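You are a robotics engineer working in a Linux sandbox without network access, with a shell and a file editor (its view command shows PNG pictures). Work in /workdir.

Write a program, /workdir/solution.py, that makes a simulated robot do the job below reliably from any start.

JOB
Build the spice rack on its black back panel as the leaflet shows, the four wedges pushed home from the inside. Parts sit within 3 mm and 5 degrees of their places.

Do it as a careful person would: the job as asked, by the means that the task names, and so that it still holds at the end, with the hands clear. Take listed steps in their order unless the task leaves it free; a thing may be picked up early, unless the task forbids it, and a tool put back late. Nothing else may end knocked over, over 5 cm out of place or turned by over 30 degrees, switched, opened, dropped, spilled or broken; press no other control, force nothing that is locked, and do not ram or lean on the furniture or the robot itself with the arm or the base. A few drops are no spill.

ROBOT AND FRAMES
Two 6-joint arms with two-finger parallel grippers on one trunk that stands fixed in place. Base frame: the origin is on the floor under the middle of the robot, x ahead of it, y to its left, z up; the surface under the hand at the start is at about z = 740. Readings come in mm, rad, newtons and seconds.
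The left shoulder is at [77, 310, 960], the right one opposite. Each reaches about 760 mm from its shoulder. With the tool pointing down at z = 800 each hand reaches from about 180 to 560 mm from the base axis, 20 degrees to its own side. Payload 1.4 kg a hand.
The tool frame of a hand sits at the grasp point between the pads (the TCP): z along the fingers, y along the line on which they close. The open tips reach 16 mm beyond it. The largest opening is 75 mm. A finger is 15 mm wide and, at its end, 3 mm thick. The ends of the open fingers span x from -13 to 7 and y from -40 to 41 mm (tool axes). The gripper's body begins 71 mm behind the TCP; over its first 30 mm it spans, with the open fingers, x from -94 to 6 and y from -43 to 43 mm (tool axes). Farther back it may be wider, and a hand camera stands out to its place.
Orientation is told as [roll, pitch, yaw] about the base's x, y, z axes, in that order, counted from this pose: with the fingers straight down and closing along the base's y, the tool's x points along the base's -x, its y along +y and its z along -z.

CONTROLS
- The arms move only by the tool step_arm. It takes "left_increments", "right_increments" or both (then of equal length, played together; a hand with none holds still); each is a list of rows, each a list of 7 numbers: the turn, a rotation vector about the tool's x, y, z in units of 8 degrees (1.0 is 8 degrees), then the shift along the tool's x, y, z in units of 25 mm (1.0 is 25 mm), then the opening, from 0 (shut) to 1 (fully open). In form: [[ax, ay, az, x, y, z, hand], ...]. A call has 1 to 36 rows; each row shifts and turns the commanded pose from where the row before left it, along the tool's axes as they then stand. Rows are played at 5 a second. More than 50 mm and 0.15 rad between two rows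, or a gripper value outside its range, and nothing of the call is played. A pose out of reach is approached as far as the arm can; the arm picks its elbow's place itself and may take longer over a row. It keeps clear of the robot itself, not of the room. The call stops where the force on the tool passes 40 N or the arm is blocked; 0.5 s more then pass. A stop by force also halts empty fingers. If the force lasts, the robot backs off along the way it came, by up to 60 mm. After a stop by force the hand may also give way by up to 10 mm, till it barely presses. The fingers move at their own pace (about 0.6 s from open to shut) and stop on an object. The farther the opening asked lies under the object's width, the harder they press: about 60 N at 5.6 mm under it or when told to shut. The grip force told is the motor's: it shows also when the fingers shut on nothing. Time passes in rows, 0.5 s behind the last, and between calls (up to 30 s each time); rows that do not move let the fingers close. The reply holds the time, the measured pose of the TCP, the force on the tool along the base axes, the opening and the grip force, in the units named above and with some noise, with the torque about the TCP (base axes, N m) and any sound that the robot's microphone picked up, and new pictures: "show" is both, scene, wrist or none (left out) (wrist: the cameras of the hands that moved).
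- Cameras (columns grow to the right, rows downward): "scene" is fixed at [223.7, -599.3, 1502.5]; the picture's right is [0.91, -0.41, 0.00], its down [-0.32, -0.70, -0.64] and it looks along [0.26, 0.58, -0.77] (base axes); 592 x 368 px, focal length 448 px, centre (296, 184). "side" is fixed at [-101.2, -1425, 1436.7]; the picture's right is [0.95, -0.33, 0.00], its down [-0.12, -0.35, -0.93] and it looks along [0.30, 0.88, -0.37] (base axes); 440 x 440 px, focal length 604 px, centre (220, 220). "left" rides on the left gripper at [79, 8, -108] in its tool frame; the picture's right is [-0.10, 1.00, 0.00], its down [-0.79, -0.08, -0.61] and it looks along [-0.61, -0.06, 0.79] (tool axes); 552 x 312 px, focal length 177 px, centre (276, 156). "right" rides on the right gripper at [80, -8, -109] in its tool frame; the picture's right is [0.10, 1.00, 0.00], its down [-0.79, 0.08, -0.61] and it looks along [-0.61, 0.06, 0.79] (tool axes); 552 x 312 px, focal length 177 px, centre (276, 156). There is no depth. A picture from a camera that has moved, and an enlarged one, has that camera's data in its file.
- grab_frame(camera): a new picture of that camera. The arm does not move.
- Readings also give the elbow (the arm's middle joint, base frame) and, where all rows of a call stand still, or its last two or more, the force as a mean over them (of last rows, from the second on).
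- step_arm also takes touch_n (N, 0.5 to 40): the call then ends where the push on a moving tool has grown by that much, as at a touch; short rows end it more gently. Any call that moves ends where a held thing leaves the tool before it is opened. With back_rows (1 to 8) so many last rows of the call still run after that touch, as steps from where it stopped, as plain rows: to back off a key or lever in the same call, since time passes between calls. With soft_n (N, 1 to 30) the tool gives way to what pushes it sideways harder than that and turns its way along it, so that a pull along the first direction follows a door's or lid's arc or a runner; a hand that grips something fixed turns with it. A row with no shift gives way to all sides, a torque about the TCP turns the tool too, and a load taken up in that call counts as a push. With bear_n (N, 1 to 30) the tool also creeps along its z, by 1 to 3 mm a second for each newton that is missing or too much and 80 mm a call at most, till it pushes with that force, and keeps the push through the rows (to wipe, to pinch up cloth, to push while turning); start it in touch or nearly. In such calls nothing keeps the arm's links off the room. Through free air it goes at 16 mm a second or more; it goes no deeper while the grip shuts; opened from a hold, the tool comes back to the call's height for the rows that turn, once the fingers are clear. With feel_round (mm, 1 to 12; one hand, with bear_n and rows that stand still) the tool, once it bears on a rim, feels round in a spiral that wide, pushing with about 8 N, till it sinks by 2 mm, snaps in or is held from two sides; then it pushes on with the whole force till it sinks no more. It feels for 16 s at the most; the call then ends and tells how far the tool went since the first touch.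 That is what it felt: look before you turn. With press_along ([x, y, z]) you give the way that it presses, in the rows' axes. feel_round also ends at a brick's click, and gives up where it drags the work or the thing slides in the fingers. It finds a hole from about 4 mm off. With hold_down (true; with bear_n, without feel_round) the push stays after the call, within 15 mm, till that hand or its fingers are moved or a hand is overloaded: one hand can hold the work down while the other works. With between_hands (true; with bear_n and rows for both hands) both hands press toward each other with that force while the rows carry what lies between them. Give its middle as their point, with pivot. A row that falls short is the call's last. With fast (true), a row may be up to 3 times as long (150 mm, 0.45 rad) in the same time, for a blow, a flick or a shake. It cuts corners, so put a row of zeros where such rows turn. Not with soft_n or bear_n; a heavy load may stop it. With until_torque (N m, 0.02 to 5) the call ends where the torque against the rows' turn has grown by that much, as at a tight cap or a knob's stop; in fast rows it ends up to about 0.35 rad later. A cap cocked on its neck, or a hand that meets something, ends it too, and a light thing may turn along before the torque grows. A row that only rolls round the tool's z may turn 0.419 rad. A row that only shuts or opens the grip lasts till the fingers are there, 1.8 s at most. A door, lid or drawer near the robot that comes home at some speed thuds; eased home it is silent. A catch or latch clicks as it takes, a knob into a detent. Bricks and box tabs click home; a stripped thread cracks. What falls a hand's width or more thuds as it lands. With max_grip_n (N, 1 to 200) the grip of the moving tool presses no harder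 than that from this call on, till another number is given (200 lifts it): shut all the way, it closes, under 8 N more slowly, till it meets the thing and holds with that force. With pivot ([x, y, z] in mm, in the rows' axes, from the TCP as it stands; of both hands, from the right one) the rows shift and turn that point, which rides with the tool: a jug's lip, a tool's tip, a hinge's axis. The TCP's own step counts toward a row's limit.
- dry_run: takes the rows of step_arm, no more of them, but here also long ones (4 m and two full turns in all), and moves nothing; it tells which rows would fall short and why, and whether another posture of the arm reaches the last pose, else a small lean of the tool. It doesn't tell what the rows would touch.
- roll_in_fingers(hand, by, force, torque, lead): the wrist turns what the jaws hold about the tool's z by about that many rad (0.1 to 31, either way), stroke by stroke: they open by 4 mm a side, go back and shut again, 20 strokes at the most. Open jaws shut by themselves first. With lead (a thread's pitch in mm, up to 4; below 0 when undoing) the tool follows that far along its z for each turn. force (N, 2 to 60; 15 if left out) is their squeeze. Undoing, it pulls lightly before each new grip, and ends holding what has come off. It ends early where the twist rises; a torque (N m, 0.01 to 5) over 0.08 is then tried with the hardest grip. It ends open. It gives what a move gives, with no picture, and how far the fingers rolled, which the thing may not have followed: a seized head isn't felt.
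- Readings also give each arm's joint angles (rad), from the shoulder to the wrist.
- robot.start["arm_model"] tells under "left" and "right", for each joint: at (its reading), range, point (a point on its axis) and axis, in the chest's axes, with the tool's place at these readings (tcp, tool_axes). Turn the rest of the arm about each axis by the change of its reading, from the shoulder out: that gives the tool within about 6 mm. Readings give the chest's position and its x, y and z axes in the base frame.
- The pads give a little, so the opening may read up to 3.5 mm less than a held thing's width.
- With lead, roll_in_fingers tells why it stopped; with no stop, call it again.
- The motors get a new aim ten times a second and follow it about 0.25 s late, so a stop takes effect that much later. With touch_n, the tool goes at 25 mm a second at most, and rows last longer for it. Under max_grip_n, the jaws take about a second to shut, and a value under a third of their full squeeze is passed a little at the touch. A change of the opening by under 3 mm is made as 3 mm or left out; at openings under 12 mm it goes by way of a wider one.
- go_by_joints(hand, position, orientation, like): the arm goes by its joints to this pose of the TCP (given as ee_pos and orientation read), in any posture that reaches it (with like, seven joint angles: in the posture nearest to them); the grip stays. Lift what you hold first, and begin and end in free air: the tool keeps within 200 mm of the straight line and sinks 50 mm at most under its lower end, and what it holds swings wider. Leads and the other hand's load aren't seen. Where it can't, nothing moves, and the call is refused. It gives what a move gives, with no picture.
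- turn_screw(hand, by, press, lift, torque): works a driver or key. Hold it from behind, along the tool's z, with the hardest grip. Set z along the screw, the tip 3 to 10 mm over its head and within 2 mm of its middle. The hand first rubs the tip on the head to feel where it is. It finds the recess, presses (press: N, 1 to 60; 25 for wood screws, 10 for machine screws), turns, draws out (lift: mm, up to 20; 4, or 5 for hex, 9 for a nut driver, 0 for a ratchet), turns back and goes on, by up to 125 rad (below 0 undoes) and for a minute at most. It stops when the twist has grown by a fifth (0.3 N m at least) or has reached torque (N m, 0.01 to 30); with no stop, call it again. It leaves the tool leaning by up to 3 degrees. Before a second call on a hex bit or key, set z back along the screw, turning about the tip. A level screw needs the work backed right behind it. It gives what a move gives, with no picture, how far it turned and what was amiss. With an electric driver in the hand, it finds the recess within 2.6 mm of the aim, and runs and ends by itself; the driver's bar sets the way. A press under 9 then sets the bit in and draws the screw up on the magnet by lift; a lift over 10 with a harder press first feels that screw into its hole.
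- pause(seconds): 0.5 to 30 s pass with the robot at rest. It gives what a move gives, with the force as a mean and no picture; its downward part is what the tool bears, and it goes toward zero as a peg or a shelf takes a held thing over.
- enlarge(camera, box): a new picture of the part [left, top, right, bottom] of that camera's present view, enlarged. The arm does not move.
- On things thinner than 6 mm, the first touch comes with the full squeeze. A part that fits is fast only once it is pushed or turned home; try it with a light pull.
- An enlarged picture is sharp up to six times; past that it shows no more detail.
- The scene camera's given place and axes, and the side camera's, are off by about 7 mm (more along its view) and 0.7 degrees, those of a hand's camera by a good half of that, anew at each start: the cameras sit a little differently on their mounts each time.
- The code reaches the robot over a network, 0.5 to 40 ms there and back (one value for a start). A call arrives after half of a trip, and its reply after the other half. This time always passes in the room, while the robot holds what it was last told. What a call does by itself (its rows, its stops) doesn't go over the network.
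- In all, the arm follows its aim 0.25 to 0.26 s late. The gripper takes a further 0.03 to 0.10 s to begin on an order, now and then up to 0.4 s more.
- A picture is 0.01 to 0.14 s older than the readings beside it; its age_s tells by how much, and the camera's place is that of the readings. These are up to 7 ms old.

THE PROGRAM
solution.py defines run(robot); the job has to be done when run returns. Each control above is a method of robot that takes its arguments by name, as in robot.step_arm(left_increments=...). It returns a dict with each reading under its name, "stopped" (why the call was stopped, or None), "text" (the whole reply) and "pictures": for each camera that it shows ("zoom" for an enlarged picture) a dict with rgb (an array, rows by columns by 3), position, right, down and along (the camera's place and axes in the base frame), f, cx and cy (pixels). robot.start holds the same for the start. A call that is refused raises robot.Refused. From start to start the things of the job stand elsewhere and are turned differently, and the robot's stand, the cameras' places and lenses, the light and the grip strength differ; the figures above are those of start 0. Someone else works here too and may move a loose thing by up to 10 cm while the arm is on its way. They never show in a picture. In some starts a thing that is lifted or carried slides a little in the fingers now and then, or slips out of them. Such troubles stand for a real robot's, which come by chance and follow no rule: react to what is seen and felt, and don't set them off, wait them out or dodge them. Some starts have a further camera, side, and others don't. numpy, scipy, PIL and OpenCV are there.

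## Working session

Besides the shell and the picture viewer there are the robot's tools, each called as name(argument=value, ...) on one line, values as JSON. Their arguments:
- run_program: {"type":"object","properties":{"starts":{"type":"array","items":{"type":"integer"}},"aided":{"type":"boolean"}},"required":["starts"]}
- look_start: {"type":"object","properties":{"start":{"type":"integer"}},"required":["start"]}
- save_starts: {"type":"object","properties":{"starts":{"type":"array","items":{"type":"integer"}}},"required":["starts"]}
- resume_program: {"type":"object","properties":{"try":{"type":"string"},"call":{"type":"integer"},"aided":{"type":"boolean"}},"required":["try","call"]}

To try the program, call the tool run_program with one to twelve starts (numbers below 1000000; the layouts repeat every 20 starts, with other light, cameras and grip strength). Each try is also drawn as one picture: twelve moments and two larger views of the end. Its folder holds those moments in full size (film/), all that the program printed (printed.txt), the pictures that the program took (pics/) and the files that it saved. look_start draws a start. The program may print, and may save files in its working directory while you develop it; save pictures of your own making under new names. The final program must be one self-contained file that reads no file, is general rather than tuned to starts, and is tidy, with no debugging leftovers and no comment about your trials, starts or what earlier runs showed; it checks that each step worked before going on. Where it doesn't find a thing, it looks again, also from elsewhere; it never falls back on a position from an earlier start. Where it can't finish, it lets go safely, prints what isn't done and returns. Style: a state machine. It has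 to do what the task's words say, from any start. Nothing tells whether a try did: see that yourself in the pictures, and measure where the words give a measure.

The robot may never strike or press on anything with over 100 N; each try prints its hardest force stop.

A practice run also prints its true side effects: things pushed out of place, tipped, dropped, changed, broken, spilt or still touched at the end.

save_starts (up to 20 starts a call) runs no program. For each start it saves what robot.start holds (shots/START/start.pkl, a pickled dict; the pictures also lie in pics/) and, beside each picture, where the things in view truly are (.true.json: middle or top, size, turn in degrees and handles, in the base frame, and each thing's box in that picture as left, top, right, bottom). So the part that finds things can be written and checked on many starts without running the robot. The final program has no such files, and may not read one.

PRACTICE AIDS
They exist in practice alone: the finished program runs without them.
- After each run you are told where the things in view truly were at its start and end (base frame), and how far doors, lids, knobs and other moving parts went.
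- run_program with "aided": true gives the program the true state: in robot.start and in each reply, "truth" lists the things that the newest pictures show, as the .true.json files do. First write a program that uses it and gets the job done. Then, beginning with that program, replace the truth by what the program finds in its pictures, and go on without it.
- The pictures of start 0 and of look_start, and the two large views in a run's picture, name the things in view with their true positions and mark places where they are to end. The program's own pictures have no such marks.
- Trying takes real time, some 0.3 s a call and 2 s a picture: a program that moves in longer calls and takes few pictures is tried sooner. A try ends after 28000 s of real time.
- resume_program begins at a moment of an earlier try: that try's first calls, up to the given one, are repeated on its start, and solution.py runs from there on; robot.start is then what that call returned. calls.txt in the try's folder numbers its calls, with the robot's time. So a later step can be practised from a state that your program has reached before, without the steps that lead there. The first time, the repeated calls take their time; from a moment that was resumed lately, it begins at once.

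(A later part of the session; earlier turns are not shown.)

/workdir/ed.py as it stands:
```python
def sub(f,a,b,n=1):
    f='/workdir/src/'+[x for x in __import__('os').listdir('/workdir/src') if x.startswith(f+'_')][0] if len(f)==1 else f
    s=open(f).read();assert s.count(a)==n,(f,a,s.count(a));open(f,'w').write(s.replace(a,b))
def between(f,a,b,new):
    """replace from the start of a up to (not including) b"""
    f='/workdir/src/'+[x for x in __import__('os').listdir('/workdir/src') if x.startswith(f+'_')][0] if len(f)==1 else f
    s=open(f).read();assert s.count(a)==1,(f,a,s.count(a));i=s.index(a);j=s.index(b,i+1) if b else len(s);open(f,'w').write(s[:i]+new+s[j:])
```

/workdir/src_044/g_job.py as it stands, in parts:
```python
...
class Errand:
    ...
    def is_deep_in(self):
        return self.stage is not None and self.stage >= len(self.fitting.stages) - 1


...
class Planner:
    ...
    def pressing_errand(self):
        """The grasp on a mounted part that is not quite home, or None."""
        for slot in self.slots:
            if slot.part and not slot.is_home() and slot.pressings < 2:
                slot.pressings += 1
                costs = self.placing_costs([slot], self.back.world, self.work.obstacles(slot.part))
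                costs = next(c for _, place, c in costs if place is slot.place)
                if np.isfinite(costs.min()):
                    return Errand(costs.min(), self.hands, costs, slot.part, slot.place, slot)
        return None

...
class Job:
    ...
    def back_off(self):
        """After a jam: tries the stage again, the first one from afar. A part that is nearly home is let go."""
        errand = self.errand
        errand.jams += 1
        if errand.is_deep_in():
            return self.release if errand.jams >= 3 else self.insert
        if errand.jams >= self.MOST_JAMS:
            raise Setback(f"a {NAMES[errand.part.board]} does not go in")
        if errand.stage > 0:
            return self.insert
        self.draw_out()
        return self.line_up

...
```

```bash
cd /workdir; cat > t49.py <<'EOF'
import glob,re,sys,collections
C=collections.Counter()
for f in sorted(glob.glob('runs/03[469]_*/log.txt')+glob.glob('runs/04[0-9]_*/log.txt')):
    txt=open(f).read()
    for blk in txt.split('\nchoose')[1:]:
        head=blk.split('\n')[0]
        if 'SLOT' not in head or 'INJECT' in blk: continue
        kind=head.split()[2]
        last={'wedge':'insert1','side':'insert1','shelf':'insert2','divider':'insert2','rail':'insert2'}[kind]
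        L=[l for l in blk.split('\n') if l.strip().startswith(last)]
        again='take_hold_again' in blk
        n=sum(l.count('->') for l in L)
        C[kind,again,min(n,7)]+=1
        if kind=='wedge' and (n>2 or again):
            print(f.split('/')[1],head.split('cost')[0][4:],head.split('SLOT')[1],'AGAIN' if again else '',' '.join(re.findall(r'L\d+\([^)]*\)\[[^\]]*\] Fz-?\d+',' '.join(L))).replace('1.00','').replace('back','b'), re.findall(r'off [\d.]+',blk)[:1])
for k in sorted(C): print(k,C[k])
EOF
python3 t49.py | cut -c1-420
```

```text
034_start73 left wedge u-18 turn180 tilt8   (-101 -32|180) AGAIN L133( b 3.4/0.2)[-2.5 0.9 0.6] Fz5 L134()[0.1 0.8 0.5] Fz6 ['off 1.5']
034_start73 left wedge u-18 turn180 tilt8   (-101 -32|180) AGAIN L172(0.97 b 2.5/0.3)[-1.2 0.2 0.9] Fz5 ['off 0.9']
034_start75 left wedge u-18 turn180 tilt8   (-101 58|180) AGAIN L137( b 3.2/0.5)[-0.7 0.1 1.3] Fz-0 ['off 0.2']
034_start83 left wedge u-18 turn180 tilt8   (-101 -32|180) AGAIN L159()[1.5 0.1 1.6] Fz3 ['off 0.4']
039_start126 right wedge u-18 turn180 tilt8   (101 -32|0) AGAIN L148()[1.5 -0.4 1.6] Fz2 ['off 0.2']
039_start127 right wedge u-18 turn180 tilt8   (101 58|0) AGAIN L142(0.94 b 2.7/0.5)[0.1 -0.4 1.2] Fz3 ['off 0.5']
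040_start140 left wedge u-18 turn180 tilt8   (-101 -32|180) AGAIN L168()[0.5 0.2 1.0] Fz4 ['off 0.3']
040_start144 right wedge u-18 turn180 tilt8   (101 -32|0) AGAIN L174( b 2.7/0.2)[2.2 -0.4 2.4] Fz2 ['off 0.6']
042_start147 right wedge u-18 turn180 tilt8   (101 -32|0) AGAIN L148(0.94)[1.4 -0.3 1.4] Fz7 ['off 0.2']
043_start164 right wedge u-18 turn180 tilt8   (101 -32|0) AGAIN L175( b 3.6/0.3)[1.1 -0.7 1.0] Fz4 ['off 0.3']
043_start164 left wedge u-18 turn180 tilt16   (-101 58|180) AGAIN L181( b 3.0/0.3)[1.3 0.2 1.3] Fz1 ['off 0.2']
043_start166 right wedge u-18 turn180 tilt8   (101 -32|0) AGAIN L173( b 4.0/0.4)[-0.5 -0.2 1.1] Fz6 ['off 0.3']
043_start167 right wedge u-18 turn180 tilt8   (101 -32|0) AGAIN L130( b 3.4/0.5)[0.9 -0.3 1.5] Fz0 ['off 0.3']
044_start169 right wedge u-18 turn180 tilt8   (101 -32|0)  L106( b 7.6/0.6)[-12.2 -0.5 1.0] Fz6 L107(0.95 b 12.7/1.4)[-11.0 -0.6 1.2] Fz3 L108( b 4.2/0.9)[-10.5 -0.5 0.5] Fz6 L109(0.95 b 10.9/1.8)[-8.7 -0.7 0.9] Fz0 L110()[-8.3 -0.4 0.1] Fz4 L111()[-4.3 -0.4 0.6] Fz2 ['off 4.0']
044_start169 right wedge u-18 turn180 tilt8   (101 -32|0) AGAIN L117( b 3.4/0.3)[1.3 -0.6 1.7] Fz1 ['off 0.2']
044_start169 right wedge u-18 turn180 tilt8   (101 58|0)  L132(0.91 b 3.4/0.6)[-11.0 -0.1 0.2] Fz0 L133(0.95 -divider)[-8.9 -0.1 -0.3] Fz1 L134( -divider)[-7.5 -0.1 -0.6] Fz1 L135( -divider)[-3.4 -0.4 -0.3] Fz-2 L136( -divider)[0.3 -0.4 0.0] Fz-1 ['off 0.4']
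044_start177 right wedge u-18 turn180 tilt8   (101 -32|0)  L98(0.95 b 6.0/0.5)[-8.0 -0.3 0.6] Fz3 L99( b 11.1/1.7)[-5.9 -0.8 0.7] Fz0 L100(0.93)[-3.1 -0.5 0.2] Fz4 L101( b 4.9/1.0)[0.7 -0.9 1.0] Fz1 ['off 0.5']
044_start179 right wedge u-18 turn180 tilt8   (101 -32|0) AGAIN L158( b 3.1/0.3)[1.3 -0.4 1.3] Fz1 ['off 0.5']
('divider', False, 1) 63
('divider', True, 6) 4
('rail', False, 0) 13
('rail', False, 1) 129
('rail', False, 2) 1
('rail', False, 6) 1
('rail', True, 1) 4
('shelf', False, 0) 2
('shelf', False, 1) 134
('shelf', True, 1) 1
('side', False, 1) 129
('side', True, 1) 7
('wedge', False, 0) 7
('wedge', False, 1) 220
('wedge', False, 2) 38
('wedge', False, 4) 1
('wedge', False, 5) 1
('wedge', False, 6) 1
('wedge', True, 1) 14
('wedge', True, 2) 1
```

```bash
cd /workdir; for f in runs/03[469]_*/log.txt runs/04*/log.txt; do awk -v f=$f '/^choose/{h=$0} /take_hold_again/{print f, substr(h,1,100)}' $f; done | grep -v wedge; grep -A12 "choose.*divider" runs/034_start83/log.txt | cut -c1-330 | sed -n 1,30p
```

```text
runs/043_start158/log.txt choose 1s left side u-20 turn0 tilt8 cost 0.5 from (390 15|-1) SLOT (-100 0|90)
runs/043_start159/log.txt choose 1s right rail u-30 turn0 tilt8 cost 0.8 from (477 -36|88) SLOT (0 58|180)
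runs/043_start160/log.txt choose 1s left side u-20 turn0 tilt8 cost 0.5 from (411 68|-0) SLOT (-100 0|90)
runs/043_start160/log.txt choose 1s right shelf u-48 turn0 tilt8 cost 0.5 from (426 -33|90) SLOT (0 15|180)
runs/043_start160/log.txt choose 1s right divider u0 turn0 tilt8 cost 0.4 from (382 -32|-0) SLOT (0 -30|90)
runs/043_start160/log.txt choose 3s right rail u-30 turn0 tilt8 cost 0.6 from (470 -34|90) SLOT (0 58|180)
runs/043_start161/log.txt choose 1s right divider u0 turn0 tilt8 cost 0.4 from (368 -81|-1) SLOT (0 -30|90)
runs/043_start161/log.txt choose 2s right divider u0 turn0 tilt8 cost 0.4 from (368 -81|-1) SLOT (0 -30|90)
runs/043_start162/log.txt choose 0s right side u20 turn180 tilt8 cost 0.5 from (412 -131|180) SLOT (-100 0|90)
runs/043_start162/log.txt choose 1s right divider u0 turn0 tilt8 cost 0.6 from (443 -31|-0) SLOT (0 -30|-90)
runs/043_start163/log.txt choose 0s left side u-20 turn0 tilt8 cost 0.5 from (420 71|-1) SLOT (-100 0|90)
runs/043_start164/log.txt choose 0s left side u-20 turn0 tilt8 cost 0.5 from (420 72|-1) SLOT (-100 0|90)
runs/043_start165/log.txt choose 1s right divider u0 turn0 tilt8 cost 0.5 from (449 -35|-1) SLOT (0 -30|-90)
runs/043_start165/log.txt choose 1s right divider u0 turn0 tilt8 cost 0.5 from (449 -36|-1) SLOT (0 -30|-90)
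runs/043_start166/log.txt choose 1s left side u-20 turn0 tilt8 cost 0.5 from (416 64|-1) SLOT (-100 0|90)
runs/043_start166/log.txt choose 3s right rail u-30 turn0 tilt8 cost 0.4 from (383 -36|89) SLOT (0 -32|180)
runs/043_start167/log.txt choose 0s right side u-20 turn0 tilt8 cost 0.5 from (417 -136|-1) SLOT (100 0|90)
runs/043_start167/log.txt choose 4s right rail u-30 turn0 tilt16 cost 0.9 from (476 -37|89) SLOT (0 58|180)
choose 4s left divider u0 turn0 tilt8 cost 1.1 from (450 265|-0) SLOT (0 -30|90)
 pick_up c377 L48(0.68) L49(0.77) L50(0.95) line_up c392 L51(0.92) eyes 2 mirror 1
 insert0 c401 home*3 L52(0.93)[0.2 0.1 62.8|0.2 -0.2 62.9] Fz1 push[0.1 0.4 54.3|0.1 -0.0 54.5] L53(0.95)[-0.0 0.3 55.1|-0.0 -0.1 55.3] Fz0 ->1
 insert1 c417 home*3 L54(0.87)[0.1 -0.2 31.8|0.1 -0.2 31.6] Fz2 push[0.1 0.6 23.0|0.1 0.7 22.9] L55(0.81)[-0.3 0.1 23.0|-0.3 0.3 22.9] Fz-0 ->2
 insert2 c433 push[0.1 0.6 -0.9|0.1 0.8 -1.2] L56(0.74)[-0.1 0.2 -0.1|-0.1 0.3 -0.1] Fz8 ->3
 release c440 L57(0.79) off 0.4
choose 17s right rail u-30 turn0 tilt8 cost 1.0 from (276 -205|96) SLOT (0 -32|180)
 pick_up c449 L58(0.85) L59(0.88) L60(0.78) line_up c467 L61(0.92) eyes 2 mirror 1
 insert0 c476 home*5 L64(0.88)[1.0 -0.5 28.5|3.6 0.2 61.6] Fz1 push[1.3 -1.3 24.3|3.9 -0.4 57.5][-5.0 -0.3 20.6|-1.9 1.0 56.7][-3.5 -0.6 17.8|-2.6 0.4 37.0] L65(0.82 rail 0.6/1.9)[-2.2 0.1 22.3|-1.9 1.4 33.8] Fz-1 ->1
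 insert1 c508 home*2 L66(0.88)[-0.6 0.4 21.1|-0.4 0.3 30.6] Fz-1 push[3.8 -1.4 27.0|3.8 -0.3 24.5][-3.8 0.3 21.9|-3.7 1.6 25.3][-1.5 0.1 23.3|-1.5 1.2 24.9][-1.4 -0.2 23.1|-1.4 1.1 22.1] L67(0.88 rail 1.3/2.8)[-1.7 -0.0 17.6|-1.5 1.5 26.6] Fz2 ->1 push[3.6 -0.6 25.7|3.6 0.5 19.7][-2.1 -1.1 22.7|-2.1 -0.5 20.7][0.1 -1.3 24.4|0.1 
 back_off c535
 insert1 c535 home*9 L74(0.96)[0.5 0.1 20.9|0.7 0.9 30.6] Fz-1 push[7.2 -0.3 30.4|7.3 -0.8 24.9][2.7 -1.3 26.8|2.7 -0.9 24.2][4.6 0.3 27.9|4.6 -0.0 24.3][3.9 -0.5 29.4|4.0 -0.4 22.4] L75(0.93 rail 1.1/2.1)[3.3 -1.6 26.4|3.3 -0.4 26.5] Fz8 ->0 push[6.9 -0.8 32.7|7.1 -0.7 23.5][3.0 -2.8 30.4|3.2 -1.5 22.7][5.3 -1.3 31.7|5.5 -0.8 2
 back_off c599 L77(0.96) line_up c606 L78(0.97) eyes 2 mirror -1
```

```bash
cd /workdir; python3 - <<'EOF'
from ed import *
sub('g','''        """After a jam: tries the stage again, the first one from afar. A part that is nearly home is let go."""
        errand = self.errand
        errand.jams += 1
        if errand.is_deep_in():
            return self.release if errand.jams >= 3 else self.insert
''','''        """After a jam: tries the stage again, the first one from afar. A part that is nearly home is let go, to be
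        gripped afresh: a wedge at once, as one that is held askew binds and only shoves the rack along."""
        errand = self.errand
        errand.jams += 1
        if errand.is_deep_in():
            return self.release if errand.jams >= 3 or errand.part.board is WEDGE else self.insert
''')
sub('g',"slot.pressings < 2","slot.pressings < 4")
EOF
for f in runs/03[246]_*/log.txt runs/04[0234]_*/log.txt; do awk -v f=$f '/^choose/{h=$0} /Setback/{s=$0; sub(/.*Setback: /,"",s); st=$0; n=split(st,a," "); last=""; for(i=1;i<=n;i++) if (a[i] ~ /^(pick_up|line_up|put_down|insert[0-9]|feel_bed|release|draw_back_near|set_aside|survey|back_off)$/) last=a[i]; if (s ~ /left the|slipped/) print substr(f,6,13), last, "|", substr(h,8,95), "|", substr(s,1,70)}' $f; done
```

```text
032_start68/l  | 19s right rail u-30 turn0 tilt32 cost 9.8 from (300 -183|92) to (688 -308|30) | the right arm was stopped: stopped in row 1 (right hand): the held thi
034_start73/l  | 14s right rail u-30 turn0 tilt8 cost 0.9 from (589 -358|15) SLOT (0 -32|180) | the right arm was stopped: stopped in row 5 (right hand): the held thi
034_start77/l  | 3s left wedge u-18 turn180 tilt12 cost 2.0 from (303 357|114) SLOT (-101 58|180) | the left arm was stopped: stopped in row 6 (left hand): the held thing
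034_start81/l  | 18s right rail u-30 turn0 tilt8 cost 6.2 from (297 80|91) to (284 -380|-90) | the right arm was stopped: stopped in row 4 (right hand): the held thi
040_start139/  | 19s left rail u30 turn180 tilt16 cost 5.2 from (340 120|89) to (576 336|180) | the left arm was stopped: stopped in row 6 (left hand): the held thing
040_start139/  | 24s left rail u-30 turn0 tilt16 cost 5.0 from (349 165|-83) to (576 336|0) | the left arm was stopped: stopped in row 4 (left hand): the held thing
040_start145/  | 12s left rail u30 turn180 tilt8 cost 1.1 from (439 337|-180) SLOT (0 -32|0) | the left arm was stopped: stopped in row 4 (left hand): the held thing
043_start163/  | 3s right shelf u-48 turn0 tilt8 cost 0.9 from (450 -214|0) SLOT (0 15|180) | the right arm was stopped: stopped in row 4 (right hand): the held thi
044_start172/  | 1s right shelf u-48 turn0 tilt8 cost 0.8 from (501 -214|-0) SLOT (0 15|180) | the right arm was stopped: stopped in row 4 (right hand): the held thi
044_start172/  | 4s left rail u30 turn180 tilt8 cost 1.0 from (352 244|-120) SLOT (0 -32|180) | the left arm was stopped: stopped in row 5 (left hand): the held thing
```

```bash
cd /workdir; grep -n -B3 -A8 "Setback" runs/044_start172/log.txt | cut -c1-330; grep -n -B3 -A4 "left the" runs/043_start163/log.txt | cut -c1-330; grep -n "left the" -B4 runs/044_start172/calls.txt | cut -c1-300 | head -30; grep -h -o "\(shelf\|side\|divider\) [0-9.]*/[0-9.]*" runs/03[2469]_*/log.txt runs/04*/log.txt | awk '{split($2,a,"/"); if (a[1]>6) print}' | sort -k2 -n | tr '\n' ';'
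```

```text
1-
2- survey c4 276s ba 1.7/-0.4 si 1.3/-0.0 sh 1.3/-0.0 ra 1.4/-0.0 we 0.9/0.2 we 1.9/0.4 si 1.3/-0.1 sh 1.2/-0.0 ra 1.7/0.4 we 1.7/-0.1 we 1.4/-1.3 di 1.0/-0.2
3-choose 16s right rail u-30 turn0 tilt8 cost 6.1 from (320 -213|101) to (548 -328|0)
4: pick_up c41 L1(0.86) L2(0.00 -rail)Setback: a rail is not where it was
5-
6- recover c49
7- survey c51 88s back(506 -32 746|-80) shelf(501 -214 776|-0) shelf(501 -269 777|-0) side(501 156 795|-0) side(501 211 795|-0) rail(330 102 744|87) divider(501 266 776|-0) wedge(472 355 751|-161) wedge(398 -393 751|-58) wedge(519 -389 751|108) wedge(599 261 751|-40) rail(299 -297 744|101)
8-choose 9s left rail u30 turn180 tilt8 cost 5.0 from (330 102|87) to (352 244|-120)
9- pick_up c88 L3(0.51) L4(0.78) L5(0.77) put_down c107 L6(0.97) td(1.6 2N) td(4.0 10N) L7(0.75)
10-choose 10s right back u118 turn90 tilt10 cost 1.9 from (506 -32|-80) to (402 -28|-90)
11- draw_back_near c121 L8(0.94) L9(0.94) L10(0.95) L11(0.98) L12(0.95) L13(0.94)
12-choose 6s left side u-20 turn0 tilt8 cost 1.0 from (501 211|-0) SLOT (-100 0|90)
--
27- release c350 L42(0.94) off 0.7
28-choose 1s right shelf u-48 turn0 tilt8 cost 0.8 from (501 -214|-0) SLOT (0 15|180)
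29- pick_up c359 L43(0.99) L44(0.98) L45(1.00) line_up c372 TEXT c373 stopped in row 4 (right hand): the held thing left the tool; the commanded pose is now the measured one
30:Setback: the right arm was stopped: stopped in row 4 (right hand): the held thing left the tool; the commanded pose is now the measured one
31-
32- recover c373
33- survey c375 70s back(401 -30 746|-90) rail(352 244 744|-120) divider(501 265 776|-0) wedge(471 354 751|-162) wedge(397 -393 751|-58) wedge(518 -388 751|107) wedge(599 261 751|-40) rail(300 -297 744|101) shelf(471 -214 776|-1)
34-choose 1s right shelf u-48 turn0 tilt0 cost 1.1 from (471 -214|-1) SLOT (0 15|180)
35- pick_up c413 L46(0.99) L47(0.97) L48(0.97) line_up c429 L49(0.98) eyes 2 mirror 1
36- insert0 c438 home*8 L51(0.99)[-0.2 -0.9 62.4|-0.2 -0.3 63.0] Fz0 push[0.4 -0.1 54.0|0.4 -0.1 54.3] L52(0.97)[0.4 0.2 53.5|0.4 0.3 54.1] Fz1 ->1
37- insert1 c465 home*1 L53(1.00)[0.2 0.2 32.1|0.2 0.3 32.8] Fz-0 push[-0.1 -0.6 23.5|-0.1 -0.6 24.4] L54(0.99)[0.0 -0.2 23.3|0.0 -0.0 24.0] Fz1 ->2
38- insert2 c479 push[0.1 0.4 -1.3|0.1 0.4 -0.2] L55(0.97)[-0.3 0.4 -0.2|-0.3 0.4 -0.0] Fz5 ->3
--
45- release c576 L68(0.78) off 0.5
46-choose 4s left rail u30 turn180 tilt8 cost 1.0 from (352 244|-120) SLOT (0 -32|180)
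47- pick_up c585 L69(0.81) L70(0.78) L71(0.86) line_up c599 TEXT c600 stopped in row 5 (left hand): the held thing left the tool; the commanded pose is now the measured one
48:Setback: the left arm was stopped: stopped in row 5 (left hand): the held thing left the tool; the commanded pose is now the measured one
49-
50- recover c600
51- survey c602 62s back(401 -30 745|-90) wedge(472 355 751|-161) wedge(397 -391 751|-58) wedge(518 -388 751|107) wedge(598 261 751|-39) rail(300 -296 744|101) rail(367 222 744|61)
52-choose 8s left rail u-30 turn0 tilt8 cost 1.2 from (367 222|61) SLOT (0 -32|0)
53- pick_up c638 L72(0.63) L73(0.68) L74(0.60 rail 1.6/1.6) line_up c656 L75(0.91 rail 1.7/1.7) eyes 2 mirror -1
54- insert0 c665 home*5 L77(0.91)[1.5 -1.1 28.6|4.2 -1.6 62.0] Fz0 push[1.4 -1.0 23.7|4.1 -1.3 57.1][-3.5 -0.4 22.1|-0.4 -0.0 58.5][-3.9 -0.5 20.8|-2.8 -0.5 41.7] L78(0.83 rival+92 rail 1.9/1.8)[-2.6 0.3 23.1|-2.0 0.6 39.0] Fz-1 ->1
55- insert1 c691 home*5 L80(0.90)[-0.2 0.1 21.5|-0.0 -0.3 30.5] Fz-2 push[3.9 -0.4 24.5|3.9 1.2 23.3][-3.0 0.1 21.9|-3.0 0.4 25.1][-1.1 0.9 21.9|-1.1 1.6 24.3][0.2 0.0 22.7|0.2 0.2 20.0] L81(0.87 rail 0.7/1.6)[0.3 0.2 20.7|0.3 0.2 23.5] Fz-0 ->2
56- insert2 c718 push[0.7 -0.1 -0.4|0.7 -0.4 -0.7] L82(0.73)[-0.2 -0.6 -0.0|-0.2 -0.5 0.6] Fz5 ->3
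32- insert2 c354 push[-2.9 -0.2 -1.4|-2.9 0.1 -0.3] L36(0.97)[-0.4 0.3 -0.6|-0.4 0.4 -0.0] Fz8 ->3
33- release c361 L37(0.97) off 0.7
34-choose 3s right shelf u-48 turn0 tilt8 cost 0.9 from (450 -214|0) SLOT (0 15|180)
35: pick_up c370 L38(0.99) L39(0.99) L40(0.93) line_up c384 TEXT c385 stopped in row 4 (right hand): the held thing left the tool; the commanded pose is now the measured one
36:Setback: the right arm was stopped: stopped in row 4 (right hand): the held thing left the tool; the commanded pose is now the measured one
37-
38- recover c385
39- survey c387 63s back(418 -29 746|-91) rail(279 143 745|93) rail(276 -203 744|96) divider(451 266 776|0) wedge(582 -179 751|-5) wedge(453 -391 751|-31) wedge(592 293 751|-119) wedge(290 349 751|77)Setback: no shelf is in sight and in reach
40-
shelf 6.2/2.9;divider 6.4/0.9;shelf 6.4/6.6;side 6.4/4.3;shelf 6.7/6.5;side 7.1/1.5;divider 7.5/2.6;divider 7.7/1.3;divider 8.0/1.4;side 8.2/0.1;shelf 12.6/0.4;shelf 16.5/3.7;side 18.5/0.2;shelf 19.8/0.3;side 19.9/0.3;side 20.9/0.5;shelf 22.3/0.3;side 23.8/5.7;
```

View /workdir/runs/044_start172/film.png

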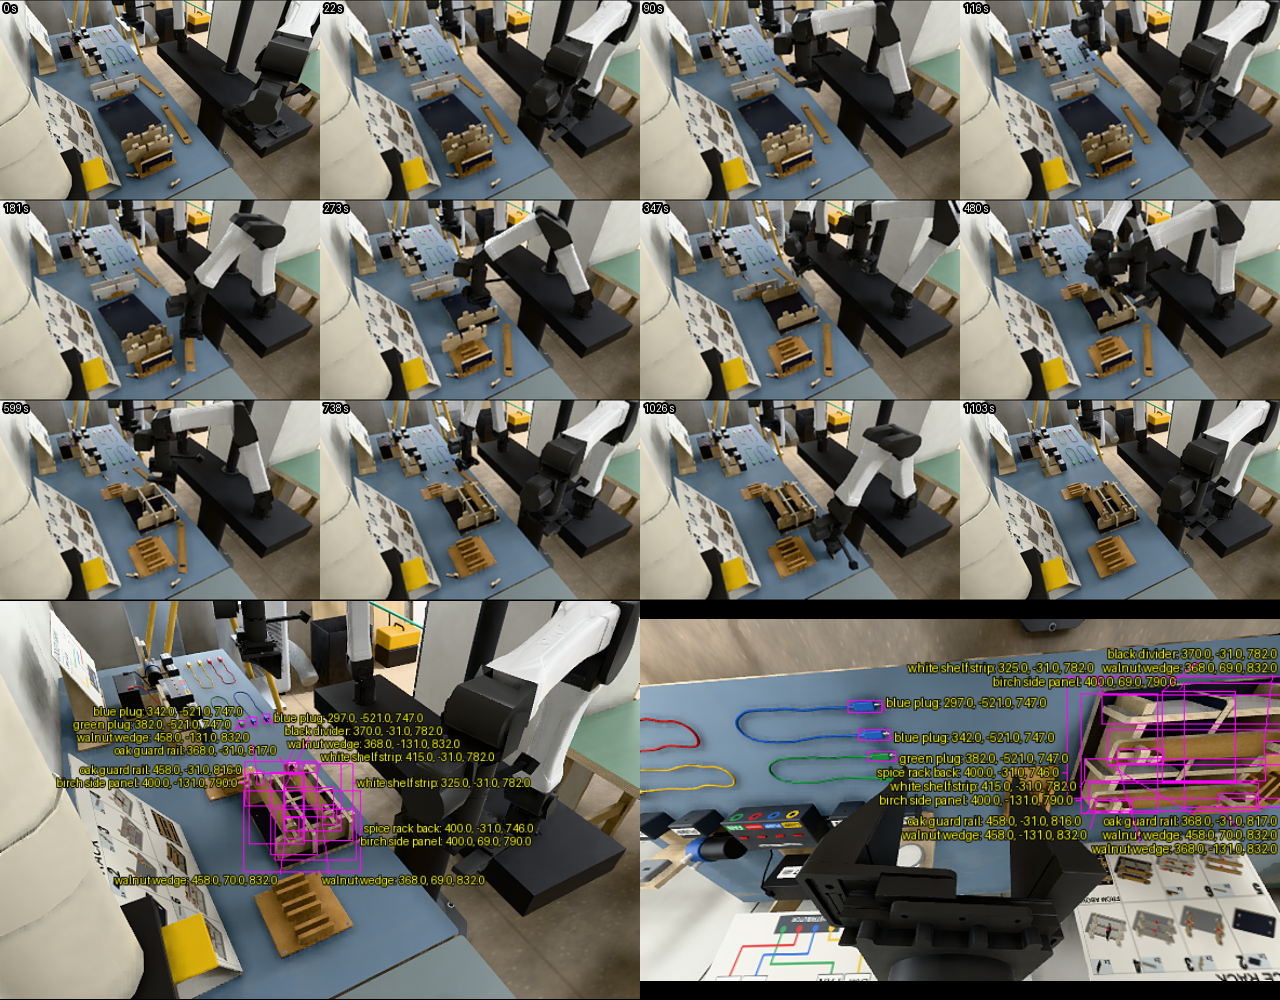

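```bash
cd /workdir; sed -n 100,249p src/a_geom.py; cat exp6.py
```

```text
# ---------------------------------------------------------------- the kit

BENCH_Z = 740.0
BENCH, PLY, NAVY, BIRCH, WHITE, OAK, WALNUT, UNKNOWN = range(8)


def box(u0, u1, v0, v1):
    return [(u0, v0), (u1, v0), (u1, v1), (u0, v1)]


def rounded(half_u, half_v, r):
    points = []
    for k, (su, sv) in enumerate([(1, 1), (-1, 1), (-1, -1), (1, -1)]):
        for a in np.radians(90 * k + np.linspace(0, 90, 4)):
            points.append((su * (half_u - r) + r * np.cos(a), sv * (half_v - r) + r * np.sin(a)))
    return points


def notch(u, width, mouth, floor, bevel, way):
    """Outline of a slot with a bevelled mouth, for an outline that runs along u in the given way."""
    half, inward = way * width / 2, np.sign(floor - mouth) * bevel
    return [(u - half - way * bevel, mouth), (u - half, mouth + inward), (u - half, floor),
            (u + half, floor), (u + half, mouth + inward), (u + half + way * bevel, mouth)]


def tongue(u, width, root, tip, bevel, way):
    """Outline of a tab or tenon with a bevelled tip."""
    half, back = way * width / 2, np.sign(root - tip) * bevel
    return [(u - half, root), (u - half, tip + back), (u - half + way * bevel, tip),
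            (u + half - way * bevel, tip), (u + half, tip + back), (u + half, root)]


class Board:
    """A flat cut-out. Its frame sits in the middle of its bounding box, x along its length;
    an upright board has its thickness along y, a lying one along z."""

    def __init__(self, outline, holes, thickness, upright, face, rim=PLY):
        loops = [np.array(outline, float)] + [np.array(h, float)[::-1] for h in holes]
        low, high = loops[0].min(0), loops[0].max(0)
        self.loops = [loop - (low + high) / 2 for loop in loops]
        self.half = np.r_[(high - low) / 2, thickness / 2]
        self.plane = rot("x", 90) if upright else np.eye(4)
        self.size = np.abs(self.plane[:3, :3] @ self.half) * 2
        self.face, self.rim = face, rim
        self.start = np.vstack(self.loops)
        self.run = np.vstack([np.roll(loop, -1, 0) - loop for loop in self.loops])
        self.edges = self._edges()
        runs = self.edges[:, 1] - self.edges[:, 0]
        self.crosswise = np.abs(runs[:, 0]) < 0.7 * np.linalg.norm(runs, axis=1)
        self.skin = self._skin(max(self.size) / 30 + 1.5)

    def _edges(self):
        """Rows of (start, end, outward direction) for every convex edge."""
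        edges, w = [], self.half[2]
        for loop in self.loops:
            for before, a, b in zip(np.roll(loop, 1, 0), loop, np.roll(loop, -1, 0)):
                t0, t1 = (a - before) / np.hypot(*(a - before)), (b - a) / np.hypot(*(b - a))
                for side in (-1, 1):
                    edges.append([[*a, side * w], [*b, side * w], [t1[1], -t1[0], side]])
                if t0[0] * t1[1] - t0[1] * t1[0] > 0.3:
                    edges.append([[*a, -w], [*a, w], [t0[1] + t1[1], -t0[0] - t1[0], 0]])
        return np.array(edges) @ self.plane[:3, :3].T

    def _skin(self, pitch):
        """Points all over the surface."""
        on_rim = [a + run * s for a, run in zip(self.start, self.run)
                  for s in np.linspace(0, 1, int(2 * np.hypot(*run) / pitch) + 1, endpoint=False)]
        grid = np.stack(np.meshgrid(*[np.arange(-h + pitch / 2, h, pitch) for h in self.half[:2]]), -1).reshape(-1, 2)
        flat = np.vstack([on_rim, grid[self.contains(grid)]])
        return apply(self.plane, np.vstack([np.c_[flat, np.full(len(flat), w)] for w in (-self.half[2], self.half[2])]))

    def patches(self):
        """Evenly spread points on the faces and the rim, the outward direction at each, and 1 for those on the rim."""
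        pitch, w = max(self.size) / 45 + 2, self.half[2]

        def middles(half):
            return np.linspace(-half, half, 2 * round(2 * half / pitch) + 1)[1::2]

        grid = np.array(list(itertools.product(*map(middles, self.half[:2]))))
        rows = [[*uv, way * w, 0, 0, way] for uv in grid[self.contains(grid)] for way in (-1, 1)]
        for a, run, length in zip(self.start, self.run, np.hypot(*self.run.T)):
            rows += [[*a + run * (0.5 + s / length), depth, run[1] / length, -run[0] / length, 0]
                     for s in middles(length / 2) for depth in middles(w)]
        rows = np.array(rows)
        return apply(self.plane, rows[:, :3]), apply(self.plane, rows[:, 3:]), (rows[:, 5] == 0).astype(int)

    def foot(self, T):
        """The height of the lowest point at a pose."""
        return apply(T, self.skin)[:, 2].min()

    def set_on(self, floor, T):
        return shift(z=floor - self.foot(T)) @ T

    def corners(self):
        return np.array([[a, b, c] for a in (-1, 1) for b in (-1, 1) for c in (-1, 1)]) * self.size / 2

    def contains(self, uv):
        rise = uv[:, 1:2] - self.start[:, 1]
        along = rise / np.where(self.run[:, 1] == 0, 1e-12, self.run[:, 1])
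        crossed = (along >= 0) & (along < 1) & (self.start[:, 0] + along * self.run[:, 0] > uv[:, 0:1])
        return crossed.sum(1) % 2 == 1

    def cast(self, T, origin, rays):
        """Where rays from one origin first meet the board at pose T: ray parameter and material."""
        back = inv(T @ self.plane)
        o, d = apply(back, origin), rays @ back[:3, :3].T + 1e-12
        t0, t1 = (-self.half - o) / d, (self.half - o) / d
        near = np.flatnonzero(np.maximum(np.minimum(t0, t1).max(1), 0) <= np.maximum(t0, t1).min(1))
        hit, material = np.full(len(rays), np.inf), np.full(len(rays), self.rim)
        if len(near):
            d, cap = d[near], np.minimum(t0, t1)[near, 2]
            cap = np.where((cap > 0) & self.contains(o[:2] + cap[:, None] * d[:, :2]), cap, np.inf)
            gap = self.start - o[:2]
            det = d[:, :1] * self.run[:, 1] - d[:, 1:2] * self.run[:, 0] + 1e-12
            t = (gap[:, 0] * self.run[:, 1] - gap[:, 1] * self.run[:, 0]) / det
            s = (gap[:, 0] * d[:, 1:2] - gap[:, 1] * d[:, :1]) / det
            on_wall = (t > 0) & (s >= 0) & (s <= 1) & (np.abs(o[2] + t * d[:, 2:]) <= self.half[2])
            wall = np.where(on_wall, t, np.inf).min(1)
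            hit[near] = np.minimum(cap, wall)
            material[near] = np.where(cap <= wall, self.face, self.rim)
        return hit, material


SIDE_X, SHELF_Y, RAIL_Y = 100.0, (-75.0, 15.0), (-32.0, 58.0)
TABS = ((-40.0, 40.0), (57.0, 24.0))

BACK = Board(rounded(130, 100, 8),
             [box(x - 6.3, x + 6.3, y - w / 2 - 0.3, y + w / 2 + 0.3) for x in (-SIDE_X, SIDE_X) for y, w in TABS],
             12, False, NAVY)
SIDE = Board([(-95, 11.5)] + tongue(*TABS[0], 11.5, 0, 1, 1) + tongue(*TABS[1], 11.5, 0, 1, 1)
             + [(95, 11.5), (95, 59.5), (91.5, 68), (83, 71.5)]
             + tongue(RAIL_Y[1], 22, 71.5, 98, 3, -1) + notch(SHELF_Y[1], 9.6, 71.5, 41.3, 1.5, -1)
             + tongue(RAIL_Y[0], 22, 71.5, 98, 3, -1) + notch(SHELF_Y[0], 9.6, 71.5, 41.3, 1.5, -1) + [(-95, 71.5)],
             [box(y - 4.8, y + 4.8, 80.2, 88.8) for y in RAIL_Y], 12, True, BIRCH)
SHELF = Board([(-122, 0)] + notch(-SIDE_X, 12.6, 0, 30.2, 1.5, 1) + notch(SIDE_X, 12.6, 0, 30.2, 1.5, 1)
              + [(122, 0), (122, 56), (118, 60)] + notch(0, 9.6, 60, 29.8, 1.5, -1) + [(-118, 60), (-122, 56)],
              [], 9, True, WHITE)
DIVIDER = Board([(-61, 0)] + notch(-45, 9.6, 0, 30.2, 1.5, 1) + notch(45, 9.6, 0, 30.2, 1.5, 1)
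                + [(61, 0), (61, 56), (57, 60), (-57, 60), (-61, 56)], [], 9, True, NAVY)
RAIL = Board(rounded(127, 17, 6), [box(x - 6.3, x + 6.3, -11.3, 11.3) for x in (-SIDE_X, SIDE_X)], 9, False, OAK)
WEDGE = Board([(-23, 0), (22, 0), (23, 1), (23, 5.5), (6.5, 8), (-7, 8), (-7, 19), (-10, 22), (-20, 22), (-23, 19)],
              [], 9, True, WALNUT)
# A wedge is easily mistaken for itself turned end for end or, lying, for itself on its other face.
END_FOR_END = rot("z", 180)
OTHER_FACE = shift(23, 0, -8) @ rot("y", 13) @ rot("x", 180) @ rot("y", -13) @ shift(-23, 0, 8)
CLEAT = Board(box(-36, 36, 0, 22), [], 8, True, OAK, OAK)
PLATE = Board(box(-74, 74, -22, 22), [], 6, False, OAK, OAK)
LEAFLET = Board(box(-210, 210, 0, 297), [], 20, True, WHITE, WHITE)
FIXTURES = (CLEAT, PLATE, LEAFLET)
NAMES = {BACK: "back panel", SIDE: "side panel", SHELF: "shelf", DIVIDER: "divider", RAIL: "rail", WEDGE: "wedge"}
import sys;sys.path.insert(0,'/workdir')
from devrun import *
def run(robot):
    rng=np.random.default_rng(start_no());left=[rng.integers(0,4)];fo=Hand.follow
    def follow(h,route):
        if h.held and h.held.board is WEDGE:
            left[0]-=1
            if left[0]==-1:
                k=rng.integers(1,max(2,min(len(route),34)-1));rows=[];h.aim=h.read
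                for i,reading in enumerate(h.linkage.forward(route)[:min(36,k+3)]):
                    step=to_vector(inv(h.aim)@reading);h.aim=reading
                    rows.append([*np.degrees(step[3:])/8,*step[:3]/25,0 if i<k else (h.grasp.width+8)/75])
                print('\nDROP row',k,'of',len(route),'at',(h.pose_at(route[min(k,len(route)-1)])@h.held.local)[:3,3].round())
                h._read(h.robot.step_arm(**{h.name+'_increments':np.round(rows,5).tolist()},show='none'));h.aim=h.read;h.grip(0)
                raise Setback('forced slip')
        return fo(h,route)
    Hand.follow=follow
    sr=Survey.run;N=[0]
    def srun(S):
        N[0]+=1
        if 1<N[0]<5:
            with open(f'S{N[0]}.pkl','wb') as f: pickler(f,S.work.robot).dump(S)
        return sr(S)
    Survey.run=srun
    def tweak(J): J.MOST_SETBACKS=6
    whole(robot,tweak)
```

```bash
cd /workdir; cat devrun.py
```

```text
import sys,os,re,pickle,json,time
sys.path.insert(0,'/workdir')
from dev import *
import dev
M=load('abcdefg')
def start_no(): return int(re.search(r'start(\d+)',os.getcwd()).group(1))
LIMIT=[2200,55];T0=time.time()
class Budget(BaseException): pass
class Counted:
    def __init__(s,robot,n=0): s._r=robot;s.n=n;s.start=robot.start;s.Refused=robot.Refused;s.last=robot.start
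    def __getattr__(s,k):
        if k.startswith('__'): raise AttributeError(k)
        f=getattr(s._r,k)
        def g(**a):
            if s.n>LIMIT[0] or time.time()-T0>LIMIT[1]*60: print('END BUDGET');raise Budget()
            r=f(**a);s.n+=1;s.last=r
            for line in r.get('text','').split('\n'):
                if re.search('reach|short|sound|thud|click|left the|slip|stopped',line): print(' TEXT c%d'%s.n,line[:200].replace('out of reach, approached as far as the arm can',''))
            return r
        return g
BOARDS={k:v for k,v in M.__dict__.items() if isinstance(v,M.Board)}
def pickler(f,robot):
    class P(pickle.Pickler):
        def persistent_id(s,o):
            if o is robot and o is not None: return 'robot'
            if isinstance(o,M.Board): return next(k for k,v in BOARDS.items() if v is o)
    return P(f)
def restore(f,robot=None):
    class U(pickle.Unpickler):
        def persistent_load(s,k): return robot if k=='robot' else BOARDS[k]
    return U(f).load()
def fmt(T):
    from scipy.spatial.transform import Rotation
    return '(%.1f %.1f %.1f | %.1f %.1f %.1f)'%(*T[:3,3],*Rotation.from_matrix(T[:3,:3]).as_euler('xyz',degrees=True))
def name(t): return next((k for k,v in BOARDS.items() if v is t.board),'?').lower()
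LOOKS=[0];QUIET=[False];NOTE=['']
def hook(robot):
    ab=M.Belief.absorb;st=M.Fit.step;un=M.Fit.undo;stu=M.Workplace.study;enl=M.Hand.enlarged;PICS=[];FITS=[];LAST=[None]
    def step(s,views,*a,**k):
        s.views=views
        if s not in FITS and QUIET[0] is not True: FITS.append(s)
        return st(s,views,*a,**k)
    def absorb(s,fit): LAST[0]=(fit,fit.drift().reshape(-1,6));ab(s,fit)
    def enlarged(h,box): p=enl(h,box);PICS.append(p);return p
    def study(W,shots,targets,close_ups=(),slips=None,turns=()):
        if QUIET[0] is True: FITS.clear();return stu(W,shots,targets,close_ups,slips,turns)
        import io
        PICS.clear();FITS.clear();LAST[0]=None;buf=io.BytesIO();pickler(buf,robot).dump((W,shots,targets,slips,[c() for c in close_ups]))
        seen=stu(W,shots,targets,close_ups,slips,turns);LOOKS[0]+=1
        fit,d=LAST[0] or (FITS[-1],np.zeros((len(FITS[-1].nodes),6)))
        main=[t for t in (slips or targets[:1]) if t.board is not BACK or len(targets)==1][:1] or targets[:1];f=fit.found.get(main[0],0) if seen[main[0]]==SEEN else -(seen[main[0]]==HIDDEN)
        big=' '.join('%s %.1f/%.1f'%(name(n) if n.board else 'f',np.linalg.norm(x[:3]),np.degrees(np.linalg.norm(x[3:]))) for n,x in zip(fit.nodes,d) if np.linalg.norm(x[:3])>2.5 or np.linalg.norm(x[3:])>.025)
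        rival=' rival%+.0f'%(FITS[1].score-FITS[0].score) if len(FITS)>1 and len(FITS[1].targets)==len(FITS[0].targets) and FITS[1].score-FITS[0].score>8 else ''
        drop=' '.join('-'+name(t) for t in targets if t not in fit.targets or LAST[0] is None)
        NOTE[0]=' L%d(%.2f%s%s%s)'%(LOOKS[0],f,rival,' '+big if big else '',' '+drop if drop else '')
        if not QUIET[0]: print(NOTE[0],end='')
        os.makedirs('L',exist_ok=True)
        if 0<=f<.7 or rival or big: pickle.dump((buf.getvalue(),list(PICS)),open(f'L/{LOOKS[0]}.pkl','wb'))
        ims=[draw(M,v,fit.things,fit.targets) for v in fit.views];grid(ims,2 if len(ims)>1 else 1,f'L/{LOOKS[0]}.jpg')
        return seen
    M.Belief.absorb=absorb;M.Fit.step=step;M.Workplace.study=study;M.Hand.enlarged=enlarged
def seed_truth(W,s,mm=3,deg=2):
    rng=np.random.default_rng(s)
    for n in truth_nodes(M,start_truth(s)):
        W.add(n.board,n.local@M.shift(*rng.normal(0,mm,2))@M.rot('z',rng.normal(0,deg)*(n.board in(M.WEDGE,M.RAIL,M.BACK))),M.on_bench(mm*1.5,deg*1.5))
globals().update({k:v for k,v in M.__dict__.items() if not k.startswith('__')})
def seed_fixtures(W,s):
    for t in list(W.things):
        if t.board in(SIDE,SHELF,DIVIDER): W.add_holder(t)
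    xh=[t for t in W.things if t.board is SIDE][0].world[0,3]
    lf=[t for t in start_truth(s) if t['name']=='leaflet']
    c,yaw=(lf[0]['centre'],lf[0]['yaw']) if lf else ((xh+284,-20),-93)
    W.add(LEAFLET,shift(c[0],c[1],740)@rot('z',yaw)@shift(y=-97)@rot('x',-27)@shift(z=148.5))
    for h in W.hands: h.overhead=EXTRACTOR+np.mean([p.world[:3,3] for p in W.all(PLATE)],axis=0)
    b=W.bench;b.bare=(b.cells[...,0]>xh-265)&(b.cells[...,0]<xh+200)&(b.cells[...,1]>-440)&(b.cells[...,1]<390)
STATES=('survey','recover','choose','draw_back_near','pick_up','put_down','line_up','feel_bed','insert','back_off','release','take_hold_again','inspect','set_aside','leave_in_place','finish')
def gname(e): 
    g=e.grasp;T=g.tool;return '%s %s u%.0f turn%.0f tilt%.0f'%(e.hand.name,name(e.part),(T@[1,0,16,1])[0],yaw_of(T@DOWN),-np.degrees(np.arcsin(T[2,0])))+(' slew%d'%g.slew if g.slew else '')
def trace(robot):
    def wrap_(n):
        f=getattr(Job,n)
        def g(self):
            t=time.time();c=robot.n
            if n!='choose': print(('\n ' if n not in('line_up','put_down','feel_bed') else ' ')+n+('%d'%self.errand.stage if n=='insert' else '')+f' c{c}',end='')
            QUIET[0]=n=='survey'
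            try: r=f(self)
            finally:
                QUIET[0]=False
                if n=='survey': print(' %.0fs'%(time.time()-t),compare(self.work,start_no()) if self.surveys==1 else ' '.join('%s(%.0f %.0f %.0f|%.0f)'%(name(p),*p.world[:3,3],yaw_of(p.world)) for p in self.work.all(*KIT) if p.parent is None),end='')
            e=self.errand
            if n=='choose': print(f'\nchoose {time.time()-t:.0f}s',*((gname(e),'cost %.1f'%e.cost,'from (%.0f %.0f|%.0f)'%(*e.part.world[:2,3],yaw_of(e.part.world)),'SLOT' if e.slot else 'to','(%.0f %.0f|%.0f)'%(*e.target[:2,3],yaw_of(e.target))) if e else ()),end='')
            if n=='line_up': print(' eyes',len(self.work.eyes),'mirror',e.mirror.min(),end='')
            if n=='feel_bed': print(' trim %.1f'%e.trim[2,3],end='')
            return r
        g.__name__=n;setattr(Job,n,g)
    for n in STATES: wrap_(n)
    pu=Job.push;ho=Job.home_in;car=Workplace.carry;la=Job.look_at_joint;td=Workplace.touch_down;ih=Slot.is_home;cs=Job.check_seats;CUR=[None];N=[0]
    def where(J):
        e=J.errand;m=e.mirror;p=apply(inv(J.place())@e.part.world,e.fitting.ends*m)-e.fitting.ends*m
        return '['+'|'.join('%.1f %.1f %.1f'%tuple(x*m) for x in p)+']'
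    def push(J,strokes):
        print(' push',end='');CUR[0]=J
        try: r=pu(J,strokes)
        finally: CUR[0]=None
        print(where(J)+' Fz%.0f ->%d'%(J.errand.hand.force[2],r),end='');return r
    def home_in(J,stage):
        N[0]=0;QUIET[0]=2
        try: ho(J,stage)
        finally: QUIET[0]=False
        print(' home*%d'%N[0]+NOTE[0]+where(J)+' Fz%.0f'%J.errand.hand.force[2],end='')
    def carry(W,h,*a,**k):
        car(W,h,*a,**k);N[0]+=1
        if CUR[0]=='td': print(' td(%.1f %.0fN)'%(h.pose[2,3]-(a[-1]@inv(h.held.local))[2,3],h.force[2]),end='')
        elif CUR[0]: print(where(CUR[0]),end='')
    def touch_down(W,*a):
        CUR[0]='td'
        try: td(W,*a)
        finally: CUR[0]=None
    def check_seats(J,slots,points):
        look=Workplace.look;offs=[]
        def lk(W,*a,**k):
            r=look(W,*a,**k);offs.extend('%.1f'%np.linalg.norm(FITTINGS[s.board].misses(1,s.place,s.part.local),axis=1).max()+{SEEN:'',HIDDEN:'?',MISSING:'!'}[r[s.part]] for s in slots);return r
        Workplace.look=lk
        try: return cs(J,slots,points)
        finally: Workplace.look=look;print(' off',*offs,end='')
    Job.push=push;Job.home_in=home_in;Workplace.carry=carry;Workplace.touch_down=touch_down;Job.check_seats=check_seats
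def compare(W,s):
    out=[]
    for t in truth_nodes(M,start_truth(s)):
        c=[x for x in W.things if x.board is t.board];x=min(c,key=lambda x:np.linalg.norm((x.world-t.world)[:3,3]),default=None)
        if x is None: out.append(name(t)+' NONE');continue
        a=wrap(yaw_of(x.world)-yaw_of(t.world));a=wrap(2*a)/2 if t.board in(RAIL,SHELF,DIVIDER) else a
        out.append('%s %.1f/%.1f'%(name(t)[:2],np.linalg.norm((x.world-t.world)[:3,3]),a))
    return ' '.join(out)
def whole(robot,tweak=None):
    out=sys.stdout;sys.stdout=log=open('log.txt','w',buffering=1);t=time.time()
    try:
        robot=Counted(robot);hook(robot);trace(robot);J=Job(robot)
        if tweak: tweak(J)
        J.run();print('END c%d'%robot.n,len(J.plan.mounted()),'mounted; real %.0f min cpu %.0f s'%((time.time()-t)/60,time.process_time()))
    except Budget: pass
    finally:
        sys.stdout=out;log.close()
        L=open('log.txt').read();print('back_offs',L.count('back_off'),'again',L.count('take_hold_again'),'|',' | '.join(x[:90] for x in re.findall('(?:Setback|END|Not done).*',L))[-700:])
```

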